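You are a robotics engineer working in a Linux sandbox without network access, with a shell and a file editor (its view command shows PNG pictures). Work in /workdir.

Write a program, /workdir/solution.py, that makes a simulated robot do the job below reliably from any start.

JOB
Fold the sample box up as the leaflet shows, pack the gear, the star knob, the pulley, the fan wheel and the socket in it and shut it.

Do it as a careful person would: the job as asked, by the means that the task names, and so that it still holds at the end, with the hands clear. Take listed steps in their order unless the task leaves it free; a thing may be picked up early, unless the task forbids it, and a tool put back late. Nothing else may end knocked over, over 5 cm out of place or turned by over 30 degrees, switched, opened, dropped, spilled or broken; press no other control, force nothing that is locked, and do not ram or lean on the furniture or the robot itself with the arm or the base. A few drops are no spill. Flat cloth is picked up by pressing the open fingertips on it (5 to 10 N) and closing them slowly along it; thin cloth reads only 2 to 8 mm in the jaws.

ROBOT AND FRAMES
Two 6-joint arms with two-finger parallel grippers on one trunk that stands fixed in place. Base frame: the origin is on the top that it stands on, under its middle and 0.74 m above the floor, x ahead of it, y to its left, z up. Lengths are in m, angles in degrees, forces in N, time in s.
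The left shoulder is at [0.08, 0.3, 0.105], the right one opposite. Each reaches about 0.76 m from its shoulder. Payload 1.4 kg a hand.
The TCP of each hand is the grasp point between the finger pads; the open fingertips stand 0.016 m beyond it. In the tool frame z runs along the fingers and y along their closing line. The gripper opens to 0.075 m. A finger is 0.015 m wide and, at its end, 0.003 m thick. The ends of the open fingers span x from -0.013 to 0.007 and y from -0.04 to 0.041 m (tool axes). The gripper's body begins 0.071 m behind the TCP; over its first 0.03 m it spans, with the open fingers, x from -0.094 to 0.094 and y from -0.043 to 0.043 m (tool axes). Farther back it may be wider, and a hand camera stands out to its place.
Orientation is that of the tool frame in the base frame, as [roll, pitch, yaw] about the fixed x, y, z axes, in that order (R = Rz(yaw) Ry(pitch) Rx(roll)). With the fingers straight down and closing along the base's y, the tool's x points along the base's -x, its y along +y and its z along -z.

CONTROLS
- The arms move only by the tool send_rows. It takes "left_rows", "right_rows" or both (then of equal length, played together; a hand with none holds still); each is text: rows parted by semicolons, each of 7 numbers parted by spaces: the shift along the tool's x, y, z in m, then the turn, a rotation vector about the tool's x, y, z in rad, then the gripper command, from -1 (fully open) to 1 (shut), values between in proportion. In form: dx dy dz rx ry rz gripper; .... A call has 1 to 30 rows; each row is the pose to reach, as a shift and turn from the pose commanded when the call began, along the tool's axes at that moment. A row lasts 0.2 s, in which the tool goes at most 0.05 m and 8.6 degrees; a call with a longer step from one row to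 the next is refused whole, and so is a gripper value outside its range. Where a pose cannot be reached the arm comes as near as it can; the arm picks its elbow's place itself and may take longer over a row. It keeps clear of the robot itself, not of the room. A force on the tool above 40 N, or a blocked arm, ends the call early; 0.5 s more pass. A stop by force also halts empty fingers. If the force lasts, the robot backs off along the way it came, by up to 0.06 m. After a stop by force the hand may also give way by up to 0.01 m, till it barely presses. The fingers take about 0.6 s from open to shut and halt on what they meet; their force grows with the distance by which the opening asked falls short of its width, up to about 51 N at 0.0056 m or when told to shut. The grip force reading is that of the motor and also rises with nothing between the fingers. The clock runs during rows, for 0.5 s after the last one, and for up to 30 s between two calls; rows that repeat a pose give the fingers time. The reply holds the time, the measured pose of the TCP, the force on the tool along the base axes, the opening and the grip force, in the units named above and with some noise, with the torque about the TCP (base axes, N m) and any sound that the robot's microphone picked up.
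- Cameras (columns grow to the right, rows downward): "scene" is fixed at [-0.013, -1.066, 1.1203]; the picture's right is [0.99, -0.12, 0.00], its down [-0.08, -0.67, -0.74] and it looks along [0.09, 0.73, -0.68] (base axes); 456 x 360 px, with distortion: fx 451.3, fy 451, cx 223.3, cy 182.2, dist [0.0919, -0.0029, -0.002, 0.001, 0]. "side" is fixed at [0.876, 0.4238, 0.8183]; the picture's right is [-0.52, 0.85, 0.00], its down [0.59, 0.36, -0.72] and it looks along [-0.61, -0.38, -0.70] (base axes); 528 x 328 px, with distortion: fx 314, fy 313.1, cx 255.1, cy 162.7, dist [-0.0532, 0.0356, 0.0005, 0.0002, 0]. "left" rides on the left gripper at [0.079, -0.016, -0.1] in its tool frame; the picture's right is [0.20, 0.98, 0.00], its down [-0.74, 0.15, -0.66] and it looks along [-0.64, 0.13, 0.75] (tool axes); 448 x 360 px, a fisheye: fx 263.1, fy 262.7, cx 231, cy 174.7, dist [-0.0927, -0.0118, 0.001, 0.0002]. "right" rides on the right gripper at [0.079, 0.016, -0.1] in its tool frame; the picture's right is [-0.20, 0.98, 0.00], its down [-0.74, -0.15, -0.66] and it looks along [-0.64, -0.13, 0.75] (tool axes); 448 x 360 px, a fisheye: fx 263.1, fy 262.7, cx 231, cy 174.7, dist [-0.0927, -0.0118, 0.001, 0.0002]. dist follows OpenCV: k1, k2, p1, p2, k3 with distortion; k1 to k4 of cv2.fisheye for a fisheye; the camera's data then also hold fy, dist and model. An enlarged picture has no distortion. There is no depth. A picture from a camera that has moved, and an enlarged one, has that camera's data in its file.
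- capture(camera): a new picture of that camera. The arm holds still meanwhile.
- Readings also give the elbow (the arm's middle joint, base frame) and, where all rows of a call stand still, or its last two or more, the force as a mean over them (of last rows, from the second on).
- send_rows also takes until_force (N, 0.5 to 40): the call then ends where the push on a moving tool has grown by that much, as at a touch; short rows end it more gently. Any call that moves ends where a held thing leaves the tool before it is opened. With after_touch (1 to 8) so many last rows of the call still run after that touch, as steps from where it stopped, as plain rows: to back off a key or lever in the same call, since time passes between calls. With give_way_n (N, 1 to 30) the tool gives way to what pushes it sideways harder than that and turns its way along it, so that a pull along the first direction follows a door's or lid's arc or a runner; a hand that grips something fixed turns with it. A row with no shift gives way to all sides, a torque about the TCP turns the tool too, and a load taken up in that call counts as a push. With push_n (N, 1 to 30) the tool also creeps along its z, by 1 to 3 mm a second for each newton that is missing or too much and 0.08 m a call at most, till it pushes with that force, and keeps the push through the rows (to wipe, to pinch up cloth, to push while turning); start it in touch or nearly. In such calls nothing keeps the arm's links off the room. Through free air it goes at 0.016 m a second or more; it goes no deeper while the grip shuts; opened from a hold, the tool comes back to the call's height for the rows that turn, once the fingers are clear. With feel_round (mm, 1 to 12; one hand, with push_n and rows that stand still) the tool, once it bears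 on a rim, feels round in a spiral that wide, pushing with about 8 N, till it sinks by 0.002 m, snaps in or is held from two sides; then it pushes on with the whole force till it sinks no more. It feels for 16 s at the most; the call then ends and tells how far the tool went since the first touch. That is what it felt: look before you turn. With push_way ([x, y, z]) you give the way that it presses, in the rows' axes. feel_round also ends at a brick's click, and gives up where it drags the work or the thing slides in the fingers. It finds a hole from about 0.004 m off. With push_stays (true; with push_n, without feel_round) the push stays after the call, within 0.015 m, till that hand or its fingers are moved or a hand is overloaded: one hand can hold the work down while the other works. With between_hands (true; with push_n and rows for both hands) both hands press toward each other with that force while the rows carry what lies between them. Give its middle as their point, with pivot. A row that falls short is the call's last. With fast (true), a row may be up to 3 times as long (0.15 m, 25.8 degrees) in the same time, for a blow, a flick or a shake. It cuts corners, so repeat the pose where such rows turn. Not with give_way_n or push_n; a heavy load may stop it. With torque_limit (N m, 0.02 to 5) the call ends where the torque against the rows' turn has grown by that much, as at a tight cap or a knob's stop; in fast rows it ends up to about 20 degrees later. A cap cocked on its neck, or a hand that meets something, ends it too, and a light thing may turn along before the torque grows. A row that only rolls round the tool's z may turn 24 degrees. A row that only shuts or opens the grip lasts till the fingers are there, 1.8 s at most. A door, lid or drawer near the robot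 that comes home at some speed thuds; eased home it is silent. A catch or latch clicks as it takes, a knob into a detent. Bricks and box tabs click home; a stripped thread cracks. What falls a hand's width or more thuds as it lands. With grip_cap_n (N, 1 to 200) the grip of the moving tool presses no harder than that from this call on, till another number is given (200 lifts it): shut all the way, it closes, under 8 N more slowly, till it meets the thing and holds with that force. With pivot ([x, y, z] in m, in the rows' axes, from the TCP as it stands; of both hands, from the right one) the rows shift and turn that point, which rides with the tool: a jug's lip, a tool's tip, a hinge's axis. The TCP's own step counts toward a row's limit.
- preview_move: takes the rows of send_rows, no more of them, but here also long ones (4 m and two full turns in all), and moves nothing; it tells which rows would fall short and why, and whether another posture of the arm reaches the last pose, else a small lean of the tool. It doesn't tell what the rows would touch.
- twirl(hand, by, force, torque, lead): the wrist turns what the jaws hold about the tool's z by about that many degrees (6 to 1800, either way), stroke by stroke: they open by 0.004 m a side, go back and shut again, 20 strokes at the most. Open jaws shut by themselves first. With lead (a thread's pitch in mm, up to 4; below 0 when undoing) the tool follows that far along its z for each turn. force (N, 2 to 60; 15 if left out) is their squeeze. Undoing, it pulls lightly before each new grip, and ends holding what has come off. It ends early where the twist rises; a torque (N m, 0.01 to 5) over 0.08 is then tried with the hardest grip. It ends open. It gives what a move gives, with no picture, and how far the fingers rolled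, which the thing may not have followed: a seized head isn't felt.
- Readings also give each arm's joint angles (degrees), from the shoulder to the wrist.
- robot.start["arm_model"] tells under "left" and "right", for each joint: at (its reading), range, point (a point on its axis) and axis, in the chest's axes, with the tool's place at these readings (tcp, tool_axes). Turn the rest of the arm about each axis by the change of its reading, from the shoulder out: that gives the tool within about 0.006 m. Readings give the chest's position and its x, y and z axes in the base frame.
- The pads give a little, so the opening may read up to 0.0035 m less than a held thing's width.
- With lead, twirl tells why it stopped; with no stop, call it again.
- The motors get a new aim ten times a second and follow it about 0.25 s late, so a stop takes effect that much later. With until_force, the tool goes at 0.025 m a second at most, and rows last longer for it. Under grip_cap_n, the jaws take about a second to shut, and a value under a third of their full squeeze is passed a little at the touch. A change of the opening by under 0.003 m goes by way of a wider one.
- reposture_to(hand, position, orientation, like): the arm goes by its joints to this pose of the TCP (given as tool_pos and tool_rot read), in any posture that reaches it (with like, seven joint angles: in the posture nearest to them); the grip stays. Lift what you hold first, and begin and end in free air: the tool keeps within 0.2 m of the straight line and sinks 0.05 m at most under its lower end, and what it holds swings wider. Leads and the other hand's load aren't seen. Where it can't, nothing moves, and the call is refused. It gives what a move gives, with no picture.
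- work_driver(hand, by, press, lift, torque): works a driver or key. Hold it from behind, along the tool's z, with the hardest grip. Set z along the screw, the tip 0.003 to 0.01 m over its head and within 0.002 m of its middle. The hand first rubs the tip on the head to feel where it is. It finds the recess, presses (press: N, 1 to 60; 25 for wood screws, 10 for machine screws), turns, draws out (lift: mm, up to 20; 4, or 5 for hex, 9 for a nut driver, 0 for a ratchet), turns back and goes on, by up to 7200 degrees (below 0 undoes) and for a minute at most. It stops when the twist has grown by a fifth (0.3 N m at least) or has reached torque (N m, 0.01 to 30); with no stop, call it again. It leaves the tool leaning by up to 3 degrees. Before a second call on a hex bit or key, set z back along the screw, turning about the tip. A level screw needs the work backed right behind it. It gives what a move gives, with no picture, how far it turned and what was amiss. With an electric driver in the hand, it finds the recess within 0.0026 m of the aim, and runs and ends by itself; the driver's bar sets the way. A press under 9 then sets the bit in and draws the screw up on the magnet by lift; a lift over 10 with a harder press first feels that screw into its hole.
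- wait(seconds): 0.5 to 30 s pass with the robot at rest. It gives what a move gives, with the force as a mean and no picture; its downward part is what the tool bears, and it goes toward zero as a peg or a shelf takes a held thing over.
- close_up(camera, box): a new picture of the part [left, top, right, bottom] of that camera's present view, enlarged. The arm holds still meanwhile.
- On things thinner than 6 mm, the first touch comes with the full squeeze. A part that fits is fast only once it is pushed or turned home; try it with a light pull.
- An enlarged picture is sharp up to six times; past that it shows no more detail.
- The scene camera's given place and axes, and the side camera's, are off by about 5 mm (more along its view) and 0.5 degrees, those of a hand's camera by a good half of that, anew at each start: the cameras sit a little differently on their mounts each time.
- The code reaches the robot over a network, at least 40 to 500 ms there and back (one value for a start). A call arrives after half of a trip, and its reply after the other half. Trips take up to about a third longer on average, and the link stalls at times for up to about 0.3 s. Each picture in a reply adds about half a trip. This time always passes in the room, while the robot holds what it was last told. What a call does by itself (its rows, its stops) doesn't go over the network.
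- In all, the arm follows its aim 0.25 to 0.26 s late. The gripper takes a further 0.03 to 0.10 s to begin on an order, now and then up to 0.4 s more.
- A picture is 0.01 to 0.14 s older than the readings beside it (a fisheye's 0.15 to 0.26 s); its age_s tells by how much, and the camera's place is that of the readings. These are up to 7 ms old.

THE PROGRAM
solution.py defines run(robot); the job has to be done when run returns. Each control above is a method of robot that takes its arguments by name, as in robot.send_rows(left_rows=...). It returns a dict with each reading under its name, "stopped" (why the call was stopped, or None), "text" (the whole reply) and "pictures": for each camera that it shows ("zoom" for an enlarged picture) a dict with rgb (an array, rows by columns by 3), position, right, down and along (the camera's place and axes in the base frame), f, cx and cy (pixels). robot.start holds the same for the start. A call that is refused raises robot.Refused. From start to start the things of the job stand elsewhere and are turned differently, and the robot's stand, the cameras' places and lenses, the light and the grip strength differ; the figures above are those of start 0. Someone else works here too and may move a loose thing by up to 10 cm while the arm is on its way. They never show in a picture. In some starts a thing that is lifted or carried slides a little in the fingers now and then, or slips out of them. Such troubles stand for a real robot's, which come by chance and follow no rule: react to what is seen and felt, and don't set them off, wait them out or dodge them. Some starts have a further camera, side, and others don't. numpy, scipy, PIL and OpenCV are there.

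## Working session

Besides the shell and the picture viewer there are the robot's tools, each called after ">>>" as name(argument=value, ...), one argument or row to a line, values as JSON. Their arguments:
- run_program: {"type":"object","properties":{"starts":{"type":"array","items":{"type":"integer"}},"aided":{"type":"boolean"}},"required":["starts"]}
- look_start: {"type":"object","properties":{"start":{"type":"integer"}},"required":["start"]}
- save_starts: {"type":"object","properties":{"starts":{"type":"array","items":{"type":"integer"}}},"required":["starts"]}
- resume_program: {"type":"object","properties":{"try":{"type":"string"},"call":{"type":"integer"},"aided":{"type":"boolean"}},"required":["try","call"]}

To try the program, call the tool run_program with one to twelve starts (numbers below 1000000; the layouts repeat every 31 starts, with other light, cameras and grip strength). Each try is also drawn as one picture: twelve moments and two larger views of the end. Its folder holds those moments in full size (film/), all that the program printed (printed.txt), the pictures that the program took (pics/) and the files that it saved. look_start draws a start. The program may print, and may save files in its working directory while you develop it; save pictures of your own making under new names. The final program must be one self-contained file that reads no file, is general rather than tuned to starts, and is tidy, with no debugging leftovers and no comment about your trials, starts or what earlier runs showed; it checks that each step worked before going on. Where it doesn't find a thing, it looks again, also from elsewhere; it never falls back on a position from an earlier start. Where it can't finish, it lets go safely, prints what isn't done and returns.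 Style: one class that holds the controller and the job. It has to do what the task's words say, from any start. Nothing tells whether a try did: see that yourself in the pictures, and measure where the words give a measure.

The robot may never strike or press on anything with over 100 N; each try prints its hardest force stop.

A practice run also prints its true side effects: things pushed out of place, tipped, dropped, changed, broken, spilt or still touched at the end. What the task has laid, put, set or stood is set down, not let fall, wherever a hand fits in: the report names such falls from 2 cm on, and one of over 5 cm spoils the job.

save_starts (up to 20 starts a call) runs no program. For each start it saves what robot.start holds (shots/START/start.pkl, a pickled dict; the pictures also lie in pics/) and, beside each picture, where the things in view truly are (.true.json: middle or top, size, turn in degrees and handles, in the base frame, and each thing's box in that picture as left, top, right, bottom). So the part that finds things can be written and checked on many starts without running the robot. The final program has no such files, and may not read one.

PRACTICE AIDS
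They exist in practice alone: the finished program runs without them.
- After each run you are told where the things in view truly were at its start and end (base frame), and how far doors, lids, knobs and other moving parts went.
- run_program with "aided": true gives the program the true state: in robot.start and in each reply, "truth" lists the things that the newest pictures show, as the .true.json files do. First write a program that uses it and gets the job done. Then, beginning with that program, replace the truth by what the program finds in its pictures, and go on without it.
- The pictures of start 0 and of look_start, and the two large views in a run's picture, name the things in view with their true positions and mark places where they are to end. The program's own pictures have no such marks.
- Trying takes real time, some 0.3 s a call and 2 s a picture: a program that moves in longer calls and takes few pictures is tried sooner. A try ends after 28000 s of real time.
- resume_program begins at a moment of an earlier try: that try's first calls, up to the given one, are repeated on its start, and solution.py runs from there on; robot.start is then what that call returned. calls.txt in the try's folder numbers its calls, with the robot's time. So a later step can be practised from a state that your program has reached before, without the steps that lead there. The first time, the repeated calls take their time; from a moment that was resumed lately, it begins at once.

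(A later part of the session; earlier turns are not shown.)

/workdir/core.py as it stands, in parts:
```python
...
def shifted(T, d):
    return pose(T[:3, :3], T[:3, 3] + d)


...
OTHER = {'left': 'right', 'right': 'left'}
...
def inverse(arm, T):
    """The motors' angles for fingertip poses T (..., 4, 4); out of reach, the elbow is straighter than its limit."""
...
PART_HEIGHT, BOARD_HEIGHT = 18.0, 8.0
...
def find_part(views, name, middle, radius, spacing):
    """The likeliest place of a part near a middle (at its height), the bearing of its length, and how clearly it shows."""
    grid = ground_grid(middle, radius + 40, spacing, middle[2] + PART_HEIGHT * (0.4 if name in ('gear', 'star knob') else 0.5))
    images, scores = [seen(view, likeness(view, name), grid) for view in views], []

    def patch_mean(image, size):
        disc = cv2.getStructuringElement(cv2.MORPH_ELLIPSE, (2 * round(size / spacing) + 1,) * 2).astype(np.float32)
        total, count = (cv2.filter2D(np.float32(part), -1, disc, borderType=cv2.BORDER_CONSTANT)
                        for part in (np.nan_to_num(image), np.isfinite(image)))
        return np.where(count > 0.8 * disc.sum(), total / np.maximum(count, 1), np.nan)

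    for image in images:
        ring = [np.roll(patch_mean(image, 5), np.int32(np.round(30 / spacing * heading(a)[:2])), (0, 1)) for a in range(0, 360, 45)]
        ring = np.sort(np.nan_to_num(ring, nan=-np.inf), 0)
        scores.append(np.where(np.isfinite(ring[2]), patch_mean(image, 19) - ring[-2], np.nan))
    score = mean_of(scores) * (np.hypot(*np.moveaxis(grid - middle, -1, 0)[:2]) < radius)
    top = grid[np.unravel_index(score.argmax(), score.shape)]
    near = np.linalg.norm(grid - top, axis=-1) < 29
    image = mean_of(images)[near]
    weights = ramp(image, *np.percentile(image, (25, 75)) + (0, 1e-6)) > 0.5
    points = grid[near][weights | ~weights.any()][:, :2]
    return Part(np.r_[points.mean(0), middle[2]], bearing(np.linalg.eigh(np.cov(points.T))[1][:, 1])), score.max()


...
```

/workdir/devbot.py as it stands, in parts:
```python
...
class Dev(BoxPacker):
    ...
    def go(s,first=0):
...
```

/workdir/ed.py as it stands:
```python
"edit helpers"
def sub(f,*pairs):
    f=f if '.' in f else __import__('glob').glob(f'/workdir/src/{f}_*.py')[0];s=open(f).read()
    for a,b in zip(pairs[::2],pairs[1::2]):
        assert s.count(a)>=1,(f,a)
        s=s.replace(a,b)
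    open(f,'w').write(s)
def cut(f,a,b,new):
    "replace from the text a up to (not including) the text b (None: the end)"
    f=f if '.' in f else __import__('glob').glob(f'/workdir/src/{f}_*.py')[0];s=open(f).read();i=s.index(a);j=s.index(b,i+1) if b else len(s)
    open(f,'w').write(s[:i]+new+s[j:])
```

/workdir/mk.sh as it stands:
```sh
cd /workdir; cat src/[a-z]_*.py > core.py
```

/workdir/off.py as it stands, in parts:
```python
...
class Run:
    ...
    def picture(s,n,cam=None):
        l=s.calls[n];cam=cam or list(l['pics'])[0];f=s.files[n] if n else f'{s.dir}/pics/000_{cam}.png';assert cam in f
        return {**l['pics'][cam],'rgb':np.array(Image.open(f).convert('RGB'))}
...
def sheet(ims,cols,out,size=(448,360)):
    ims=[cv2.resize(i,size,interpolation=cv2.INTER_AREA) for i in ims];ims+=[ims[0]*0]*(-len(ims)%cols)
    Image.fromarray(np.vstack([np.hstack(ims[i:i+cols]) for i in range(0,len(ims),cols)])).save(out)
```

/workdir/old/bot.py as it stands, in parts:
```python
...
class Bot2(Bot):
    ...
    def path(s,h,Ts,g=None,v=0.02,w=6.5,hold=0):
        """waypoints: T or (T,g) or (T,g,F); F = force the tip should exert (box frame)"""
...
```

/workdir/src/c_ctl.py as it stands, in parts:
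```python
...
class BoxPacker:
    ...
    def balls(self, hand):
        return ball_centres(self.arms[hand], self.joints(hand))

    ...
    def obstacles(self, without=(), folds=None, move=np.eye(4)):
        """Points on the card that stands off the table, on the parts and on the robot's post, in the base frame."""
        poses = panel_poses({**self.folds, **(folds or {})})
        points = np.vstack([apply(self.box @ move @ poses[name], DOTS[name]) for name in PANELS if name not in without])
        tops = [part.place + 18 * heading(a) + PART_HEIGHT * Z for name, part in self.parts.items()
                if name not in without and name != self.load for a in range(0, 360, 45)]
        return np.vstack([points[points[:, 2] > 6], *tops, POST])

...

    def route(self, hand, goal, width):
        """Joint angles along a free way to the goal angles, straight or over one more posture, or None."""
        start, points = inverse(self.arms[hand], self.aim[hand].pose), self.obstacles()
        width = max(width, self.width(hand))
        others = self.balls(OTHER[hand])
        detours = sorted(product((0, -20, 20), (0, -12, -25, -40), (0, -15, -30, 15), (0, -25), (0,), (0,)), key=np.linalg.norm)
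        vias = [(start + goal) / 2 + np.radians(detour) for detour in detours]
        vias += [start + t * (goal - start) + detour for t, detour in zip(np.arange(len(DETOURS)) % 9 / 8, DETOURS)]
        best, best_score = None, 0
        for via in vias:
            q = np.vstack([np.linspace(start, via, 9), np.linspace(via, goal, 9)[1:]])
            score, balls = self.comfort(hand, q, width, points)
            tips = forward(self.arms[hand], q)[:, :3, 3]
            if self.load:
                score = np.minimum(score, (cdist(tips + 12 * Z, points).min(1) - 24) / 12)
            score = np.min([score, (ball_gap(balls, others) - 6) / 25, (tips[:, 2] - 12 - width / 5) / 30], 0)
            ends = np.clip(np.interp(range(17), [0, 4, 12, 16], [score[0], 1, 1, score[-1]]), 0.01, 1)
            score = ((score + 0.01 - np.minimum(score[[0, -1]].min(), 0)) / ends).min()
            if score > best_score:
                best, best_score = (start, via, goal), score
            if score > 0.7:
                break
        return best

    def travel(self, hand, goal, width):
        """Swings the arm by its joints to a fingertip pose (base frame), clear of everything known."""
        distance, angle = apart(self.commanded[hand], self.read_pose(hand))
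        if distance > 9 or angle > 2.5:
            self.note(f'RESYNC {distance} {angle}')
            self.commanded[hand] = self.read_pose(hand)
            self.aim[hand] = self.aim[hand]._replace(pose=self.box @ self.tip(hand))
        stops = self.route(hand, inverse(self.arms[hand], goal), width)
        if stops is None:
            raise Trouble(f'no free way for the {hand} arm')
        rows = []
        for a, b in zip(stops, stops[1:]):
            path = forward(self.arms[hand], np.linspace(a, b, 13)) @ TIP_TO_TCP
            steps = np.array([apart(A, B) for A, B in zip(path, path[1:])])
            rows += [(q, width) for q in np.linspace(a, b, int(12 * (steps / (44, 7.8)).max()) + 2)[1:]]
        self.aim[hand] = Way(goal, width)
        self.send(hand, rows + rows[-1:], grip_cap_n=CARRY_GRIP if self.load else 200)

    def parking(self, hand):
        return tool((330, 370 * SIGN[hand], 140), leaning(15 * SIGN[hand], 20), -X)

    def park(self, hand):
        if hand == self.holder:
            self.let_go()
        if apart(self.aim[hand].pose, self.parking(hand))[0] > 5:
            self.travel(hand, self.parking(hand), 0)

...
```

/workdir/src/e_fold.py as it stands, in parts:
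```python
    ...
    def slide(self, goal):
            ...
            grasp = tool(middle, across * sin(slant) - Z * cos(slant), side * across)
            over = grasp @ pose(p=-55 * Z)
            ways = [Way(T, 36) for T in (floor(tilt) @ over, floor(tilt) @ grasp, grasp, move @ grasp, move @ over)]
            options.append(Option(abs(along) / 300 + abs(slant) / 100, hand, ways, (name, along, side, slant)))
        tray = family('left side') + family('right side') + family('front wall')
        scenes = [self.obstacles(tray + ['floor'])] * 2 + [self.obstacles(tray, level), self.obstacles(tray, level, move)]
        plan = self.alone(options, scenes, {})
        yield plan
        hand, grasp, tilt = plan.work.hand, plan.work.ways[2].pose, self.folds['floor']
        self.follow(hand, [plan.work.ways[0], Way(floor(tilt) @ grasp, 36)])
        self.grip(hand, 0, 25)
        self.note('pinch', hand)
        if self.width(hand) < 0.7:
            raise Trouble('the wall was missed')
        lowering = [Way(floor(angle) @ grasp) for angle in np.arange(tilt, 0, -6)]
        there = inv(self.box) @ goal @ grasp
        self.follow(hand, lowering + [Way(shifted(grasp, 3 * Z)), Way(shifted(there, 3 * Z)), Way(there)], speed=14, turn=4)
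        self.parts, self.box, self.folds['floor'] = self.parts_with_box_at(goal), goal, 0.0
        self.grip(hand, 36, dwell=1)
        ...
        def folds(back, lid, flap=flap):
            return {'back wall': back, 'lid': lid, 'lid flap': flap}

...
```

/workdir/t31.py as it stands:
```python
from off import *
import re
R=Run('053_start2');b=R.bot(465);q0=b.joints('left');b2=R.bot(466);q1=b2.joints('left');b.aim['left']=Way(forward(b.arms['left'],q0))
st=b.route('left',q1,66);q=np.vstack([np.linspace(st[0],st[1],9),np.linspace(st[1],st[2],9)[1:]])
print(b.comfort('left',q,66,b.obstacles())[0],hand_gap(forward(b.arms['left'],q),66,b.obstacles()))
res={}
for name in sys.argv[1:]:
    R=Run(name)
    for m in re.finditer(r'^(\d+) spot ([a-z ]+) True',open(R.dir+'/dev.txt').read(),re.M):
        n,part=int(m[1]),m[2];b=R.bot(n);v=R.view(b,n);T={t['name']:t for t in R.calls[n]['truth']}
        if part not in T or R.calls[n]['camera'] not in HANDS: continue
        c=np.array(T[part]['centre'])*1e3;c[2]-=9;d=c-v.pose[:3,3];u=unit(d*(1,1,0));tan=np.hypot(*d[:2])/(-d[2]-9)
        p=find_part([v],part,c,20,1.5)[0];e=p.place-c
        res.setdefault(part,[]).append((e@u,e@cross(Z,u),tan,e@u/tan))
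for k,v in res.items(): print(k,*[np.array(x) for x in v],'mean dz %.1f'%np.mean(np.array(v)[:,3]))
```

```bash
cd /workdir && cat > /tmp/e1.py <<'EOF'
import sys;sys.path.insert(0,'/workdir')
from ed import *
sub('b',"middle[2] + PART_HEIGHT * (0.4 if name in ('gear', 'star knob') else 0.5))","middle[2] + PART_HEIGHT * (0.6 if name == 'star knob' else 0.8))")
sub('e',"""        hand, grasp, tilt = plan.work.hand, plan.work.ways[2].pose, self.folds['floor']
""","""        hand, grasp, tilt = plan.work.hand, plan.work.ways[2].pose, self.folds['floor']
        self.park(OTHER[hand])
""")
EOF
python3 /tmp/e1.py; sh mk.sh; python3 t31.py 053_start2 053_start5 | tail -5; ls runs | tail; python3 - <<'EOF'
import sys;sys.path.insert(0,'/workdir')
from off import *
R=Run('053_start5')
ims=[R.picture(n)['rgb'] for n in (458,468,509,519,527,537)]
sheet(ims,3,'v/a.png')
EOF
```

```text
gear [6.6 2.6 0.9 7.5] [-0.4 2.4 0.8 -0.5] [1.3 -0.2 0.7 1.9] [1.0 -2.1 0.7 1.5] mean dz 2.6
star knob [5.3 -0.7 1.3 4.2] [1.2 -0.5 0.9 1.3] [1.8 1.0 0.7 2.5] [2.2 -1.3 0.7 3.3] mean dz 2.9
pulley [0.6 3.2 0.9 0.7] [3.5 -0.2 0.8 4.2] [1.5 0.9 0.5 2.9] [-0.7 -1.5 0.5 -1.5] mean dz 1.6
fan wheel [4.1 -1.0 0.9 4.4] [-0.3 -1.5 0.8 -0.3] [-0.1 1.7 1.0 -0.1] [1.4 -1.0 0.9 1.6] mean dz 1.4
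socket [0.7 2.8 0.7 1.1] [3.7 -1.7 0.6 5.8] [-1.3 1.4 0.7 -1.8] [4.6 1.5 0.6 7.1] mean dz 3.0
052_start18
052_start2
052_start3
052_start5
053_start0
053_start12
053_start18
053_start2
053_start3
053_start5
```

View /workdir/v/a.png

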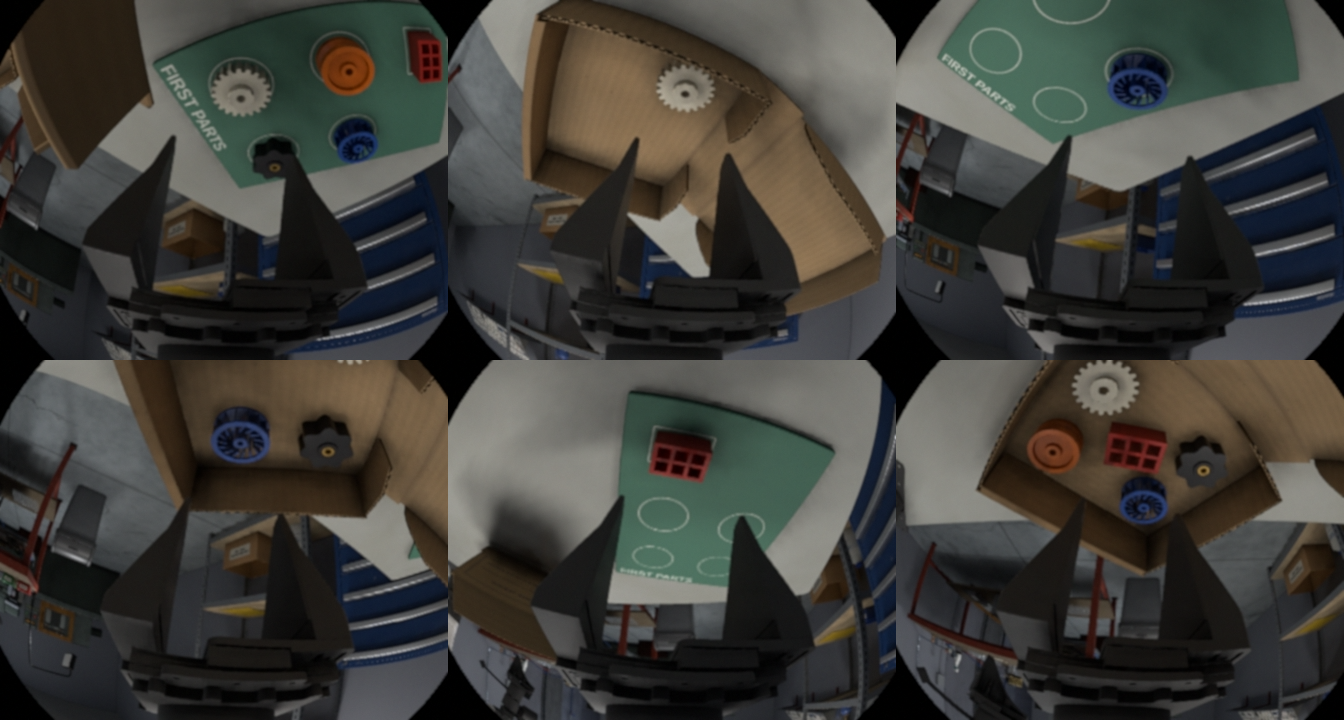

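```bash
cd /workdir && cat > /tmp/e1.py <<'EOF'
import sys;sys.path.insert(0,'/workdir')
from ed import *
sub('b',"(0.6 if name == 'star knob' else 0.8)","(0.7 if name == 'star knob' else 0.9)")
sub('c','''    def route(self, hand, goal, width):
        """Joint angles along a free way to the goal angles, straight or over one more posture, or None."""
        start, points = inverse(self.arms[hand], self.aim[hand].pose), self.obstacles()
        width = max(width, self.width(hand))
        others = self.balls(OTHER[hand])
''','''    def leg(self, hand, start, goal, width):
        """Joint angles along a free way between two postures, straight or over one more posture, or None."""
        points, others = self.obstacles(), self.balls(OTHER[hand])
''','''    def travel(self, hand, goal, width):''','''    def route(self, hand, goal, width):
        """Like leg, from where the arm is and if need be by way of its parking place."""
        start, hub = inverse(self.arms[hand], np.array([self.aim[hand].pose, shifted(self.parking(hand), 50 * Z)]))
        width = max(width, self.width(hand))
        if direct := self.leg(hand, start, goal, width):
            return direct
        first, second = self.leg(hand, start, hub, width), self.leg(hand, hub, goal, width)
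        return first and second and first + second[1:]

    def travel(self, hand, goal, width):''')
EOF
python3 /tmp/e1.py; sh mk.sh; cat > solution.py <<'EOF'
import sys;sys.path.insert(0,'/workdir')
from devbot import *
def run(robot):
    b=Dev(robot);b.cheat=False;b.tmax=1400;b.go()
EOF
timeout 500 python3 mock.py 0 7 | grep -v "plan\|station\|MARK"
```

```text
START 0 [187 -5.8] 45
  holder r z -11.0 lean 10 F [-1.5 0.8 -0.2]
  holder l z -9.3 lean 0 F [0.1 -0.1 0.2]
  holder r z -10.0 lean 11 F [-1.5 0.8 -0.2]
  holder l z -13.5 lean 9 F [0.1 -0.1 0.2]
  holder l z -24.5 lean 21 F [0.1 -0.1 0.2]
  holder l z -8.6 lean 2 F [0.1 -0.1 0.2]
  holder l z -19.2 lean 22 F [0.1 -0.1 0.2]
  holder l z -15.0 lean 13 F [0.1 -0.1 0.2]
  holder r z -13.1 lean 11 F [-1.5 0.8 -0.2]
  holder l z -38.7 lean 33 F [0.1 -0.1 0.2]
  holder l z -6.1 lean 1 F [0.1 -0.1 0.2]
  holder r z -14.8 lean 11 F [-1.5 0.8 -0.2]
  holder r z -15.7 lean 10 F [-1.5 0.8 -0.2]
  holder r z 27.8 lean 39 F [-1.5 0.8 -0.2]
DONE
end t 740 calls 274 pics 217 cpu 20
DONE after shut the lid
START 7 [188 28] 40
  holder r z -7.3 lean 2 F [-0.7 0.1 -0.6]
  holder l z -9.3 lean 0 F [-1.3 0.3 0.0]
  holder r z -10.0 lean 11 F [-0.7 0.1 -0.6]
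  holder l z -13.5 lean 9 F [-1.3 0.3 0.0]
  holder l z -24.5 lean 21 F [-1.3 0.3 0.0]
  holder l z -8.6 lean 2 F [-1.3 0.3 0.0]
  holder l z -19.1 lean 22 F [-1.3 0.3 0.0]
  holder l z -15.0 lean 13 F [-1.3 0.3 0.0]
  holder r z -13.1 lean 11 F [-0.7 0.1 -0.6]
  holder l z -38.7 lean 33 F [-1.3 0.3 0.0]
  holder l z -6.1 lean 1 F [-1.3 0.3 0.0]
  holder r z -14.8 lean 11 F [-0.7 0.1 -0.6]
  holder r z -15.7 lean 10 F [-0.7 0.1 -0.6]
  holder r z 27.8 lean 39 F [-0.7 0.1 -0.6]
DONE
end t 754 calls 281 pics 223 cpu 20
DONE after shut the lid
```

>>> run_program(
  starts=[0,3,12,18,94,97,100,102,108,113,118,120],
  aided=true,
)

```text
start 0: the program ran to its end; ended at 290 s after 185 calls; force stops 0; side effects: none; picture: runs/054_start0/film.png
truly, at the start (base frame, m): sample box middle [0.187, -0.006, 0.002], turned 45.0 degrees; gear middle [0.409, 0.382, 0.017], turned -132.0 degrees; sample box inside top [0.186, -0.004, 0.003], turned 45.0 degrees; star knob middle [0.355, 0.323, 0.017], turned -132.0 degrees; pulley middle [0.466, 0.33, 0.017], turned -132.0 degrees; fan wheel middle [0.413, 0.27, 0.017], turned -132.0 degrees; socket middle [0.524, 0.278, 0.017], turned -132.0 degrees; sample board middle [0.435, 0.304, 0.004], turned -132.0 degrees; sample box inner wall middle [0.293, -0.113, 0.002], turned to 0.0 degrees (shut 90.0, open 0.0); sample box wall top middle [0.275, -0.095, 0.002], turned to -0.0 degrees (shut 90.0, open 0.0); sample box right back ear middle [0.196, 0.141, 0.002], turned to 0.0 degrees (shut 90.0, open 0.0); sample box right side middle [0.265, 0.071, 0.002], turned to 0.0 degrees (shut 90.0, open 0.0); sample box left front ear middle [0.181, -0.155, 0.002], turned to -0.0 degrees (shut 90.0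, open 0.0); sample box front wall middle [0.257, -0.076, 0.002], turned to -0.0 degrees (shut 90.0, open 0.0); sample box right lid wing middle [0.12, 0.204, 0.002], turned to 0.0 degrees (shut 90.0, open 0.0); sample box right front ear middle [0.336, -0.002, 0.002], turned to -0.0 degrees (shut 90.0, open 0.0)
truly, at the end (base frame, m): sample box middle [0.304, -0.009, 0.002], turned 46.0 degrees; gear middle [0.409, 0.382, 0.017], turned -132.0 degrees; sample box inside top [0.303, -0.008, 0.003], turned 46.0 degrees; star knob middle [0.355, 0.323, 0.017], turned -132.0 degrees; pulley middle [0.466, 0.33, 0.017], turned -132.0 degrees; fan wheel middle [0.413, 0.27, 0.017], turned -132.0 degrees; socket middle [0.524, 0.278, 0.017], turned -132.0 degrees; sample box right front ear middle [0.403, -0.017, 0.029], turned to 82.4 degrees (shut 90.0, open 0.0); sample box left back ear middle [0.17, -0.007, 0.024], turned to -7.1 degrees (shut 90.0, open 0.0); sample box left side middle [0.243, -0.073, 0.024], turned to 84.8 degrees (shut 90.0, open 0.0); sample box back wall middle [0.233, 0.06, 0.002], turned to 0.2 degrees (shut 90.0, open 0.0); sample box front wall middle [0.376, -0.078, 0.002], turned to -0.1 degrees (shut 90.0, open 0.0); sample box wall top middle [0.395, -0.096, 0.002], turned to -0.0 degrees (shut 90.0, open 0.0); sample box inner wall middle [0.413, -0.113, 0.001], turned to -0.0 degrees (shut 90.0, open 0.0); sample box right side middle [0.367, 0.057, 0.024], turned to 78.8 degrees (shut 90.0, open 0.0); sample box right back ear middle [0.296, 0.125, 0.023], turned to -1.0 degrees (shut 90.0, open 0.0)
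truly, parts that move: sample box inner wall turns from 90 (shut) to 0 (open) degrees: 0 at the start, 0 to 0 on the way, -0 at the end; sample box wall top turns from 90 (shut) to 0 (open) degrees: -0 at the start, -0 to -0 on the way, -0 at the end; sample box right back ear turns from 90 (shut) to 0 (open) degrees: 0 at the start, -11.7 to 0.6 on the way, -1 at the end; sample box right side turns from 90 (shut) to 0 (open) degrees: 0 at the start, 0 to 140.1 on the way, 78.8 at the end; sample box left front ear turns from 90 (shut) to 0 (open) degrees: -0 at the start, -18.7 to 0.1 on the way, -7.1 at the end; sample box front wall turns from 90 (shut) to 0 (open) degrees: -0 at the start, -0.1 to 0.1 on the way, -0.1 at the end; sample box right lid wing turns from 90 (shut) to 0 (open) degrees: 0 at the start, 0 to 0.1 on the way, 0.1 at the end; sample box right front ear turns from 90 (shut) to 0 (open) degrees: -0 at the start, -11.7 to 146.4 on the way, 82.4 at the end
TROUBLE could not fold the left front ear after fold the right front ear

start 3: the program ran to its end; ended at 453 s after 267 calls; force stops 0; side effects: sample box is still touched; picture: runs/054_start3/film.png
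truly, at the start (base frame, m): sample box middle [0.214, 0.042, 0.002], turned 62.0 degrees; gear middle [0.636, 0.298, 0.017], turned 138.0 degrees; sample box inside top [0.213, 0.042, 0.003], turned 62.0 degrees; star knob middle [0.576, 0.351, 0.017], turned 138.0 degrees; pulley middle [0.584, 0.24, 0.017], turned 138.0 degrees; fan wheel middle [0.524, 0.293, 0.017], turned 138.0 degrees; socket middle [0.531, 0.182, 0.017], turned 138.0 degrees; sample board middle [0.558, 0.271, 0.004], turned 138.0 degrees; sample box right side middle [0.266, 0.138, 0.002], turned to 0.0 degrees (shut 90.0, open 0.0); sample box right front ear middle [0.356, 0.09, 0.002], turned to -0.0 degrees (shut 90.0, open 0.0); sample box left front ear middle [0.253, -0.103, 0.002], turned to -0.0 degrees (shut 90.0, open 0.0); sample box right back ear middle [0.179, 0.184, 0.002], turned to 0.0 degrees (shut 90.0, open 0.0); sample box inner wall middle [0.347, -0.029, 0.002], turned to 0.0 degrees (shut 90.0, open 0.0); sample box wall top middle [0.325, -0.017, 0.002], turned to -0.0 degrees (shut 90.0, open 0.0); sample box front wall middle [0.302, -0.005, 0.002], turned to -0.0 degrees (shut 90.0, open 0.0); sample box right lid wing middle [0.088, 0.221, 0.002], turned to 0.0 degrees (shut 90.0, open 0.0)
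truly, at the end (base frame, m): sample box middle [0.41, -0.034, 0.001], turned 45.0 degrees; gear middle [0.636, 0.298, 0.017], turned 138.0 degrees; sample box inside top [0.409, -0.032, 0.003], turned 45.0 degrees; star knob middle [0.576, 0.351, 0.017], turned 138.0 degrees; pulley middle [0.584, 0.24, 0.017], turned 138.0 degrees; fan wheel middle [0.524, 0.293, 0.017], turned 138.0 degrees; socket middle [0.531, 0.182, 0.017], turned 138.0 degrees; sample box right side middle [0.472, 0.028, 0.024], turned to 89.2 degrees (shut 90.0, open 0.0); sample box left back ear middle [0.314, -0.024, 0.024], turned to 87.0 degrees (shut 90.0, open 0.0); sample box right back ear middle [0.402, 0.098, 0.024], turned to -0.9 degrees (shut 90.0, open 0.0); sample box back wall middle [0.34, 0.037, 0.002], turned to 0.1 degrees (shut 90.0, open 0.0); sample box right front ear middle [0.504, -0.044, 0.024], turned to 89.6 degrees (shut 90.0, open 0.0); sample box inner wall middle [0.46, -0.083, 0.024], turned to 89.0 degrees (shut 90.0, open 0.0); sample box front wall middle [0.465, -0.088, 0.024], turned to 89.3 degrees (shut 90.0, open 0.0); sample box wall top middle [0.463, -0.085, 0.046], turned to 90.1 degrees (shut 90.0, open 0.0); sample box left side middle [0.349, -0.095, 0.024], turned to 89.6 degrees (shut 90.0, open 0.0)
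truly, parts that move: sample box right side turns from 90 (shut) to 0 (open) degrees: 0 at the start, 0 to 140.3 on the way, 89.2 at the end; sample box right front ear turns from 90 (shut) to 0 (open) degrees: -0 at the start, -12.2 to 144 on the way, 89.6 at the end; sample box left front ear turns from 90 (shut) to 0 (open) degrees: -0 at the start, -11.9 to 136.5 on the way, 89.6 at the end; sample box right back ear turns from 90 (shut) to 0 (open) degrees: 0 at the start, -12.2 to 0.1 on the way, -0.9 at the end; sample box inner wall turns from 90 (shut) to 0 (open) degrees: 0 at the start, 0 to 108.5 on the way, 89 at the end; sample box wall top turns from 90 (shut) to 0 (open) degrees: -0 at the start, -0 to 100.1 on the way, 90.1 at the end; sample box front wall turns from 90 (shut) to 0 (open) degrees: -0 at the start, -0.1 to 92 on the way, 89.3 at the end; sample box right lid wing turns from 90 (shut) to 0 (open) degrees: 0 at the start, 0 to 0.1 on the way, 0.1 at the end
TROUBLE the right arm was stopped: out of reach after roll the inner wall home

start 12: the program ran to its end; ended at 1171 s after 928 calls; force stops 0; side effects: none; picture: runs/054_start12/film.png
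truly, at the start (base frame, m): sample box middle [0.217, 0.013, 0.002], turned 49.0 degrees; gear middle [0.346, 0.405, 0.017], turned -136.0 degrees; sample box inside top [0.215, 0.014, 0.003], turned 49.0 degrees; star knob middle [0.289, 0.349, 0.017], turned -136.0 degrees; pulley middle [0.401, 0.35, 0.017], turned -136.0 degrees; fan wheel middle [0.344, 0.294, 0.017], turned -136.0 degrees; socket middle [0.456, 0.294, 0.017], turned -136.0 degrees; sample board middle [0.368, 0.326, 0.004], turned -136.0 degrees; sample box inner wall middle [0.331, -0.085, 0.002], turned to 0.0 degrees (shut 90.0, open 0.0); sample box right side middle [0.288, 0.096, 0.002], turned to 0.0 degrees (shut 90.0, open 0.0); sample box right back ear middle [0.213, 0.16, 0.002], turned to 0.0 degrees (shut 90.0, open 0.0); sample box left front ear middle [0.223, -0.136, 0.002], turned to -0.0 degrees (shut 90.0, open 0.0); sample box wall top middle [0.312, -0.068, 0.002], turned to -0.0 degrees (shut 90.0, open 0.0); sample box right front ear middle [0.365, 0.03, 0.002], turned to -0.0 degrees (shut 90.0, open 0.0); sample box front wall middle [0.292, -0.052, 0.002], turned to -0.0 degrees (shut 90.0, open 0.0); sample box right lid wing middle [0.132, 0.216, 0.002], turned to 0.0 degrees (shut 90.0, open 0.0)
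truly, at the end (base frame, m): sample box middle [0.286, 0.12, 0.002], turned 2.0 degrees; sample box inside top [0.286, 0.122, 0.003], turned 2.0 degrees; sample board middle [0.368, 0.326, 0.004], turned -136.0 degrees; sample box back wall middle [0.283, 0.198, 0.024], turned to 87.4 degrees (shut 90.0, open 0.0); sample box left back ear middle [0.222, 0.191, 0.024], turned to 89.4 degrees (shut 90.0, open 0.0); sample box lid middle [0.286, 0.127, 0.043], turned to 95.3 degrees (shut 90.0, open 0.0); sample box right side middle [0.373, 0.124, 0.024], turned to 89.7 degrees (shut 90.0, open 0.0); sample box left lid wing middle [0.206, 0.122, 0.026], turned to 96.7 degrees (shut 90.0, open 0.0); sample box left side middle [0.2, 0.117, 0.024], turned to 89.7 degrees (shut 90.0, open 0.0); sample box wall top middle [0.289, 0.047, 0.047], turned to 89.6 degrees (shut 90.0, open 0.0); sample box inner wall middle [0.289, 0.051, 0.024], turned to 89.5 degrees (shut 90.0, open 0.0); sample box front wall middle [0.289, 0.043, 0.024], turned to 89.3 degrees (shut 90.0, open 0.0)
truly, parts that move: sample box inner wall turns from 90 (shut) to 0 (open) degrees: 0 at the start, 0 to 108.6 on the way, 89.5 at the end; sample box right side turns from 90 (shut) to 0 (open) degrees: 0 at the start, 0 to 141.1 on the way, 89.7 at the end; sample box right back ear turns from 90 (shut) to 0 (open) degrees: 0 at the start, -13.8 to 148.2 on the way, 89.4 at the end; sample box left front ear turns from 90 (shut) to 0 (open) degrees: -0 at the start, -13.3 to 136.5 on the way, 89.6 at the end; sample box wall top turns from 90 (shut) to 0 (open) degrees: -0 at the start, -0 to 101.1 on the way, 89.6 at the end; sample box right front ear turns from 90 (shut) to 0 (open)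 degrees: -0 at the start, -13.8 to 146 on the way, 89.6 at the end; sample box front wall turns from 90 (shut) to 0 (open) degrees: -0 at the start, -0 to 92.1 on the way, 89.3 at the end; sample box right lid wing turns from 90 (shut) to 0 (open) degrees: 0 at the start, 0 to 155.6 on the way, 88.5 at the end
DONE after shut the lid

start 18: the program ran to its end; ended at 711 s after 429 calls; force stops 4, the hardest at 53 N; side effects: none; picture: runs/054_start18/film.png
truly, at the start (base frame, m): sample box middle [0.227, 0.026, 0.002], turned 13.0 degrees; gear middle [0.428, 0.408, 0.017], turned -109.0 degrees; sample box inside top [0.227, 0.028, 0.003], turned 13.0 degrees; star knob middle [0.402, 0.332, 0.017], turned -109.0 degrees; pulley middle [0.502, 0.383, 0.017], turned -109.0 degrees; fan wheel middle [0.476, 0.307, 0.017], turned -109.0 degrees; socket middle [0.576, 0.357, 0.017], turned -109.0 degrees; sample board middle [0.483, 0.347, 0.004], turned -109.0 degrees; sample box right lid wing middle [0.28, 0.239, 0.002], turned to 0.0 degrees (shut 90.0, open 0.0); sample box right back ear middle [0.311, 0.147, 0.002], turned to 0.0 degrees (shut 90.0, open 0.0); sample box inner wall middle [0.262, -0.121, 0.002], turned to 0.0 degrees (shut 90.0, open 0.0); sample box lid middle [0.184, 0.214, 0.002], turned to 0.0 degrees (shut 90.0, open 0.0); sample box lid flap middle [0.163, 0.301, 0.002], turned to 0.0 degrees (shut 90.0, open 0.0); sample box wall top middle [0.256, -0.096, 0.002], turned to -0.0 degrees (shut 90.0, open 0.0); sample box right front ear middle [0.357, -0.049, 0.002], turned to -0.0 degrees (shut 90.0, open 0.0); sample box right side middle [0.334, 0.051, 0.002], turned to 0.0 degrees (shut 90.0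, open 0.0)
truly, at the end (base frame, m): sample box middle [0.304, -0.019, 0.002], turned 45.0 degrees; gear middle [0.428, 0.408, 0.017], turned -109.0 degrees; sample box inside top [0.302, -0.017, 0.003], turned 45.0 degrees; star knob middle [0.402, 0.332, 0.017], turned -109.0 degrees; pulley middle [0.502, 0.383, 0.017], turned -109.0 degrees; fan wheel middle [0.476, 0.307, 0.017], turned -109.0 degrees; socket middle [0.576, 0.357, 0.017], turned -109.0 degrees; sample box wall top middle [0.355, -0.071, 0.048], turned to 70.1 degrees (shut 90.0, open 0.0); sample box left front ear middle [0.314, -0.112, 0.025], turned to 89.6 degrees (shut 90.0, open 0.0); sample box inner wall middle [0.352, -0.068, 0.027], turned to 107.1 degrees (shut 90.0, open 0.0); sample box front wall middle [0.358, -0.073, 0.024], turned to 89.6 degrees (shut 90.0, open 0.0); sample box back wall middle [0.234, 0.052, 0.002], turned to 0.1 degrees (shut 90.0, open 0.0); sample box left side middle [0.242, -0.08, 0.024], turned to 88.3 degrees (shut 90.0, open 0.0); sample box left back ear middle [0.172, -0.01, 0.024], turned to -0.6 degrees (shut 90.0, open 0.0); sample box right front ear middle [0.397, -0.029, 0.025], turned to 89.6 degrees (shut 90.0, open 0.0); sample box right back ear middle [0.296, 0.113, 0.024], turned to -0.7 degrees (shut 90.0, open 0.0)
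truly, parts that move: sample box right lid wing turns from 90 (shut) to 0 (open) degrees: 0 at the start, 0 to 0.2 on the way, 0.2 at the end; sample box right back ear turns from 90 (shut) to 0 (open) degrees: 0 at the start, -12 to 0.2 on the way, -0.7 at the end; sample box inner wall turns from 90 (shut) to 0 (open) degrees: 0 at the start, 0 to 109.9 on the way, 107.1 at the end; sample box lid turns from 90 (shut) to 0 (open) degrees: 0 at the start, -0.4 to 0.1 on the way, -0 at the end; sample box lid flap turns from 90 (shut) to 0 (open) degrees: 0 at the start, 0 to 0 on the way, 0 at the end; sample box wall top turns from 90 (shut) to 0 (open) degrees: -0 at the start, -0 to 100.2 on the way, 70.1 at the end; sample box right front ear turns from 90 (shut) to 0 (open) degrees: -0 at the start, -12 to 128.3 on the way, 89.6 at the end; sample box right side turns from 90 (shut) to 0 (open) degrees: 0 at the start, 0 to 140.2 on the way, 88.3 at the end
TROUBLE could not roll the inner wall home after raise the front wall

start 94: the program ran to its end; ended at 990 s after 728 calls; force stops 0; side effects: none; picture: runs/054_start94/film.png
truly, at the start (base frame, m): sample box middle [0.224, 0.011, 0.002], turned 70.0 degrees; gear middle [0.411, 0.369, 0.017], turned -142.0 degrees; sample box inside top [0.223, 0.011, 0.003], turned 70.0 degrees; star knob middle [0.348, 0.32, 0.017], turned -142.0 degrees; pulley middle [0.459, 0.308, 0.017], turned -142.0 degrees; fan wheel middle [0.396, 0.258, 0.017], turned -142.0 degrees; socket middle [0.507, 0.246, 0.017], turned -142.0 degrees; sample board middle [0.424, 0.288, 0.004], turned -142.0 degrees; sample box left front ear middle [0.283, -0.126, 0.002], turned to -0.0 degrees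 (shut 90.0, open 0.0); sample box right front ear middle [0.357, 0.079, 0.002], turned to -0.0 degrees (shut 90.0, open 0.0); sample box right side middle [0.261, 0.114, 0.002], turned to 0.0 degrees (shut 90.0, open 0.0); sample box inner wall middle [0.366, -0.04, 0.002], turned to 0.0 degrees (shut 90.0, open 0.0); sample box wall top middle [0.342, -0.032, 0.002], turned to -0.0 degrees (shut 90.0, open 0.0); sample box right back ear middle [0.169, 0.147, 0.002], turned to 0.0 degrees (shut 90.0, open 0.0); sample box front wall middle [0.318, -0.023, 0.002], turned to -0.0 degrees (shut 90.0, open 0.0); sample box left side middle [0.187, -0.092, 0.002], turned to 0.0 degrees (shut 90.0, open 0.0)
truly, at the end (base frame, m): sample box middle [0.31, -0.025, 0.002], turned 3.0 degrees; gear middle [0.265, 0.005, 0.012], turned -144.0 degrees; sample box inside top [0.31, -0.023, 0.003], turned 3.0 degrees; star knob middle [0.357, 0.01, 0.012], turned -137.0 degrees; pulley middle [0.27, -0.054, 0.012], turned -174.0 degrees; fan wheel middle [0.362, -0.057, 0.012], turned -125.0 degrees; socket middle [0.311, -0.024, 0.012], turned -88.0 degrees; sample board middle [0.424, 0.288, 0.004], turned -142.0 degrees; sample box lid flap middle [0.303, 0.134, 0.165], turned to 71.2 degrees (shut 90.0, open 0.0); sample box lid middle [0.304, 0.12, 0.087], turned to 42.5 degrees (shut 90.0, open 0.0); sample box right lid wing middle [0.387, 0.109, 0.096], turned to 89.0 degrees (shut 90.0, open 0.0); sample box wall top middle [0.314, -0.098, 0.047], turned to 90.1 degrees (shut 90.0, open 0.0); sample box left lid wing middle [0.223, 0.102, 0.096], turned to 92.2 degrees (shut 90.0, open 0.0); sample box front wall middle [0.314, -0.101, 0.024], turned to 89.4 degrees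 (shut 90.0, open 0.0); sample box inner wall middle [0.313, -0.094, 0.024], turned to 88.9 degrees (shut 90.0, open 0.0); sample box left front ear middle [0.255, -0.101, 0.024], turned to 89.6 degrees (shut 90.0, open 0.0)
truly, parts that move: sample box left front ear turns from 90 (shut) to 0 (open) degrees: -0 at the start, -18.3 to 134.9 on the way, 89.6 at the end; sample box right front ear turns from 90 (shut) to 0 (open) degrees: -0 at the start, -11.9 to 144.2 on the way, 89.6 at the end; sample box right side turns from 90 (shut) to 0 (open) degrees: 0 at the start, 0 to 140.1 on the way, 89.2 at the end; sample box inner wall turns from 90 (shut) to 0 (open) degrees: 0 at the start, 0 to 107.3 on the way, 88.9 at the end; sample box wall top turns from 90 (shut) to 0 (open) degrees: -0 at the start, -0.1 to 101.9 on the way, 90.1 at the end; sample box right back ear turns from 90 (shut) to 0 (open) degrees: 0 at the start, -11.8 to 144.6 on the way, 82.8 at the end; sample box front wall turns from 90 (shut) to 0 (open) degrees: -0 at the start, -0 to 92.1 on the way, 89.4 at the end; sample box left side turns from 90 (shut) to 0 (open) degrees: 0 at the start, 0 to 142.5 on the way, 89.3 at the end
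TROUBLE could not shut the lid after pack the socket

start 97: the program ran to its end; ended at 859 s after 616 calls; force stops 0; side effects: none; picture: runs/054_start97/film.png
truly, at the start (base frame, m): sample box middle [0.271, 0.073, 0.002], turned 38.0 degrees; gear middle [0.438, 0.278, 0.017], turned -43.0 degrees; sample box inside top [0.27, 0.074, 0.003], turned 38.0 degrees; star knob middle [0.496, 0.223, 0.017], turned -43.0 degrees; pulley middle [0.491, 0.335, 0.017], turned -43.0 degrees; fan wheel middle [0.55, 0.28, 0.017], turned -43.0 degrees; socket middle [0.545, 0.392, 0.017], turned -43.0 degrees; sample board middle [0.516, 0.303, 0.004], turned -43.0 degrees; sample box right back ear middle [0.295, 0.218, 0.002], turned to 0.0 degrees (shut 90.0, open 0.0); sample box right side middle [0.357, 0.14, 0.002], turned to 0.0 degrees (shut 90.0, open 0.0); sample box right lid wing middle [0.227, 0.288, 0.002], turned to 0.0 degrees (shut 90.0, open 0.0); sample box back wall middle [0.209, 0.151, 0.002], turned to -0.0 degrees (shut 90.0, open 0.0); sample box right front ear middle [0.419, 0.06, 0.002], turned to -0.0 degrees (shut 90.0, open 0.0); sample box inner wall middle [0.364, -0.045, 0.002], turned to 0.0 degrees (shut 90.0, open 0.0); sample box lid middle [0.151, 0.225, 0.002], turned to 0.0 degrees (shut 90.0, open 0.0); sample box left front ear middle [0.248, -0.075, 0.002], turned to -0.0 degrees (shut 90.0, open 0.0)
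truly, at the end (base frame, m): sample box middle [0.308, -0.035, 0.002], turned 0.0 degrees; gear middle [0.265, 0.0, 0.012], turned -34.0 degrees; sample box inside top [0.308, -0.033, 0.003], turned 0.0 degrees; star knob middle [0.355, -0.001, 0.012], turned -36.0 degrees; pulley middle [0.264, -0.063, 0.012], turned -52.0 degrees; fan wheel middle [0.356, -0.065, 0.012], turned -49.0 degrees; socket middle [0.307, -0.032, 0.012], turned -3.0 degrees; sample board middle [0.516, 0.303, 0.004], turned -43.0 degrees; sample box wall top middle [0.308, -0.108, 0.047], turned to 90.1 degrees (shut 90.0, open 0.0); sample box front wall middle [0.308, -0.111, 0.024], turned to 89.3 degrees (shut 90.0, open 0.0); sample box right front ear middle [0.366, -0.108, 0.024], turned to 89.6 degrees (shut 90.0, open 0.0); sample box inner wall middle [0.308, -0.104, 0.024], turned to 89.0 degrees (shut 90.0, open 0.0); sample box lid flap middle [0.308, -0.1, 0.023], turned to 84.9 degrees (shut 90.0, open 0.0); sample box left front ear middle [0.25, -0.108, 0.024], turned to 89.6 degrees (shut 90.0, open 0.0); sample box back wall middle [0.308, 0.043, 0.024], turned to 87.3 degrees (shut 90.0, open 0.0); sample box right back ear middle [0.369, 0.039, 0.024], turned to 89.4 degrees (shut 90.0, open 0.0)
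truly, parts that move: sample box right back ear turns from 90 (shut) to 0 (open) degrees: 0 at the start, -17.4 to 150.9 on the way, 89.4 at the end; sample box right side turns from 90 (shut) to 0 (open) degrees: 0 at the start, 0 to 142.3 on the way, 89.2 at the end; sample box right lid wing turns from 90 (shut) to 0 (open) degrees: 0 at the start, 0 to 158.9 on the way, 91 at the end; sample box back wall turns from 90 (shut) to 0 (open) degrees: -0 at the start, -0.1 to 90.7 on the way, 87.3 at the end; sample box right front ear turns from 90 (shut) to 0 (open) degrees: -0 at the start, -17.4 to 128.5 on the way, 89.6 at the end; sample box inner wall turns from 90 (shut) to 0 (open) degrees: 0 at the start, 0 to 108.8 on the way, 89 at the end; sample box lid turns from 90 (shut) to 0 (open) degrees: 0 at the start, -0.5 to 94.6 on the way, 94.6 at the end; sample box left front ear turns from 90 (shut) to 0 (open) degrees: -0 at the start, -22.6 to 139.2 on the way, 89.6 at the end
DONE after shut the lid

start 100: the program ran to its end; ended at 663 s after 446 calls; force stops 0; side effects: none; picture: runs/054_start100/film.png
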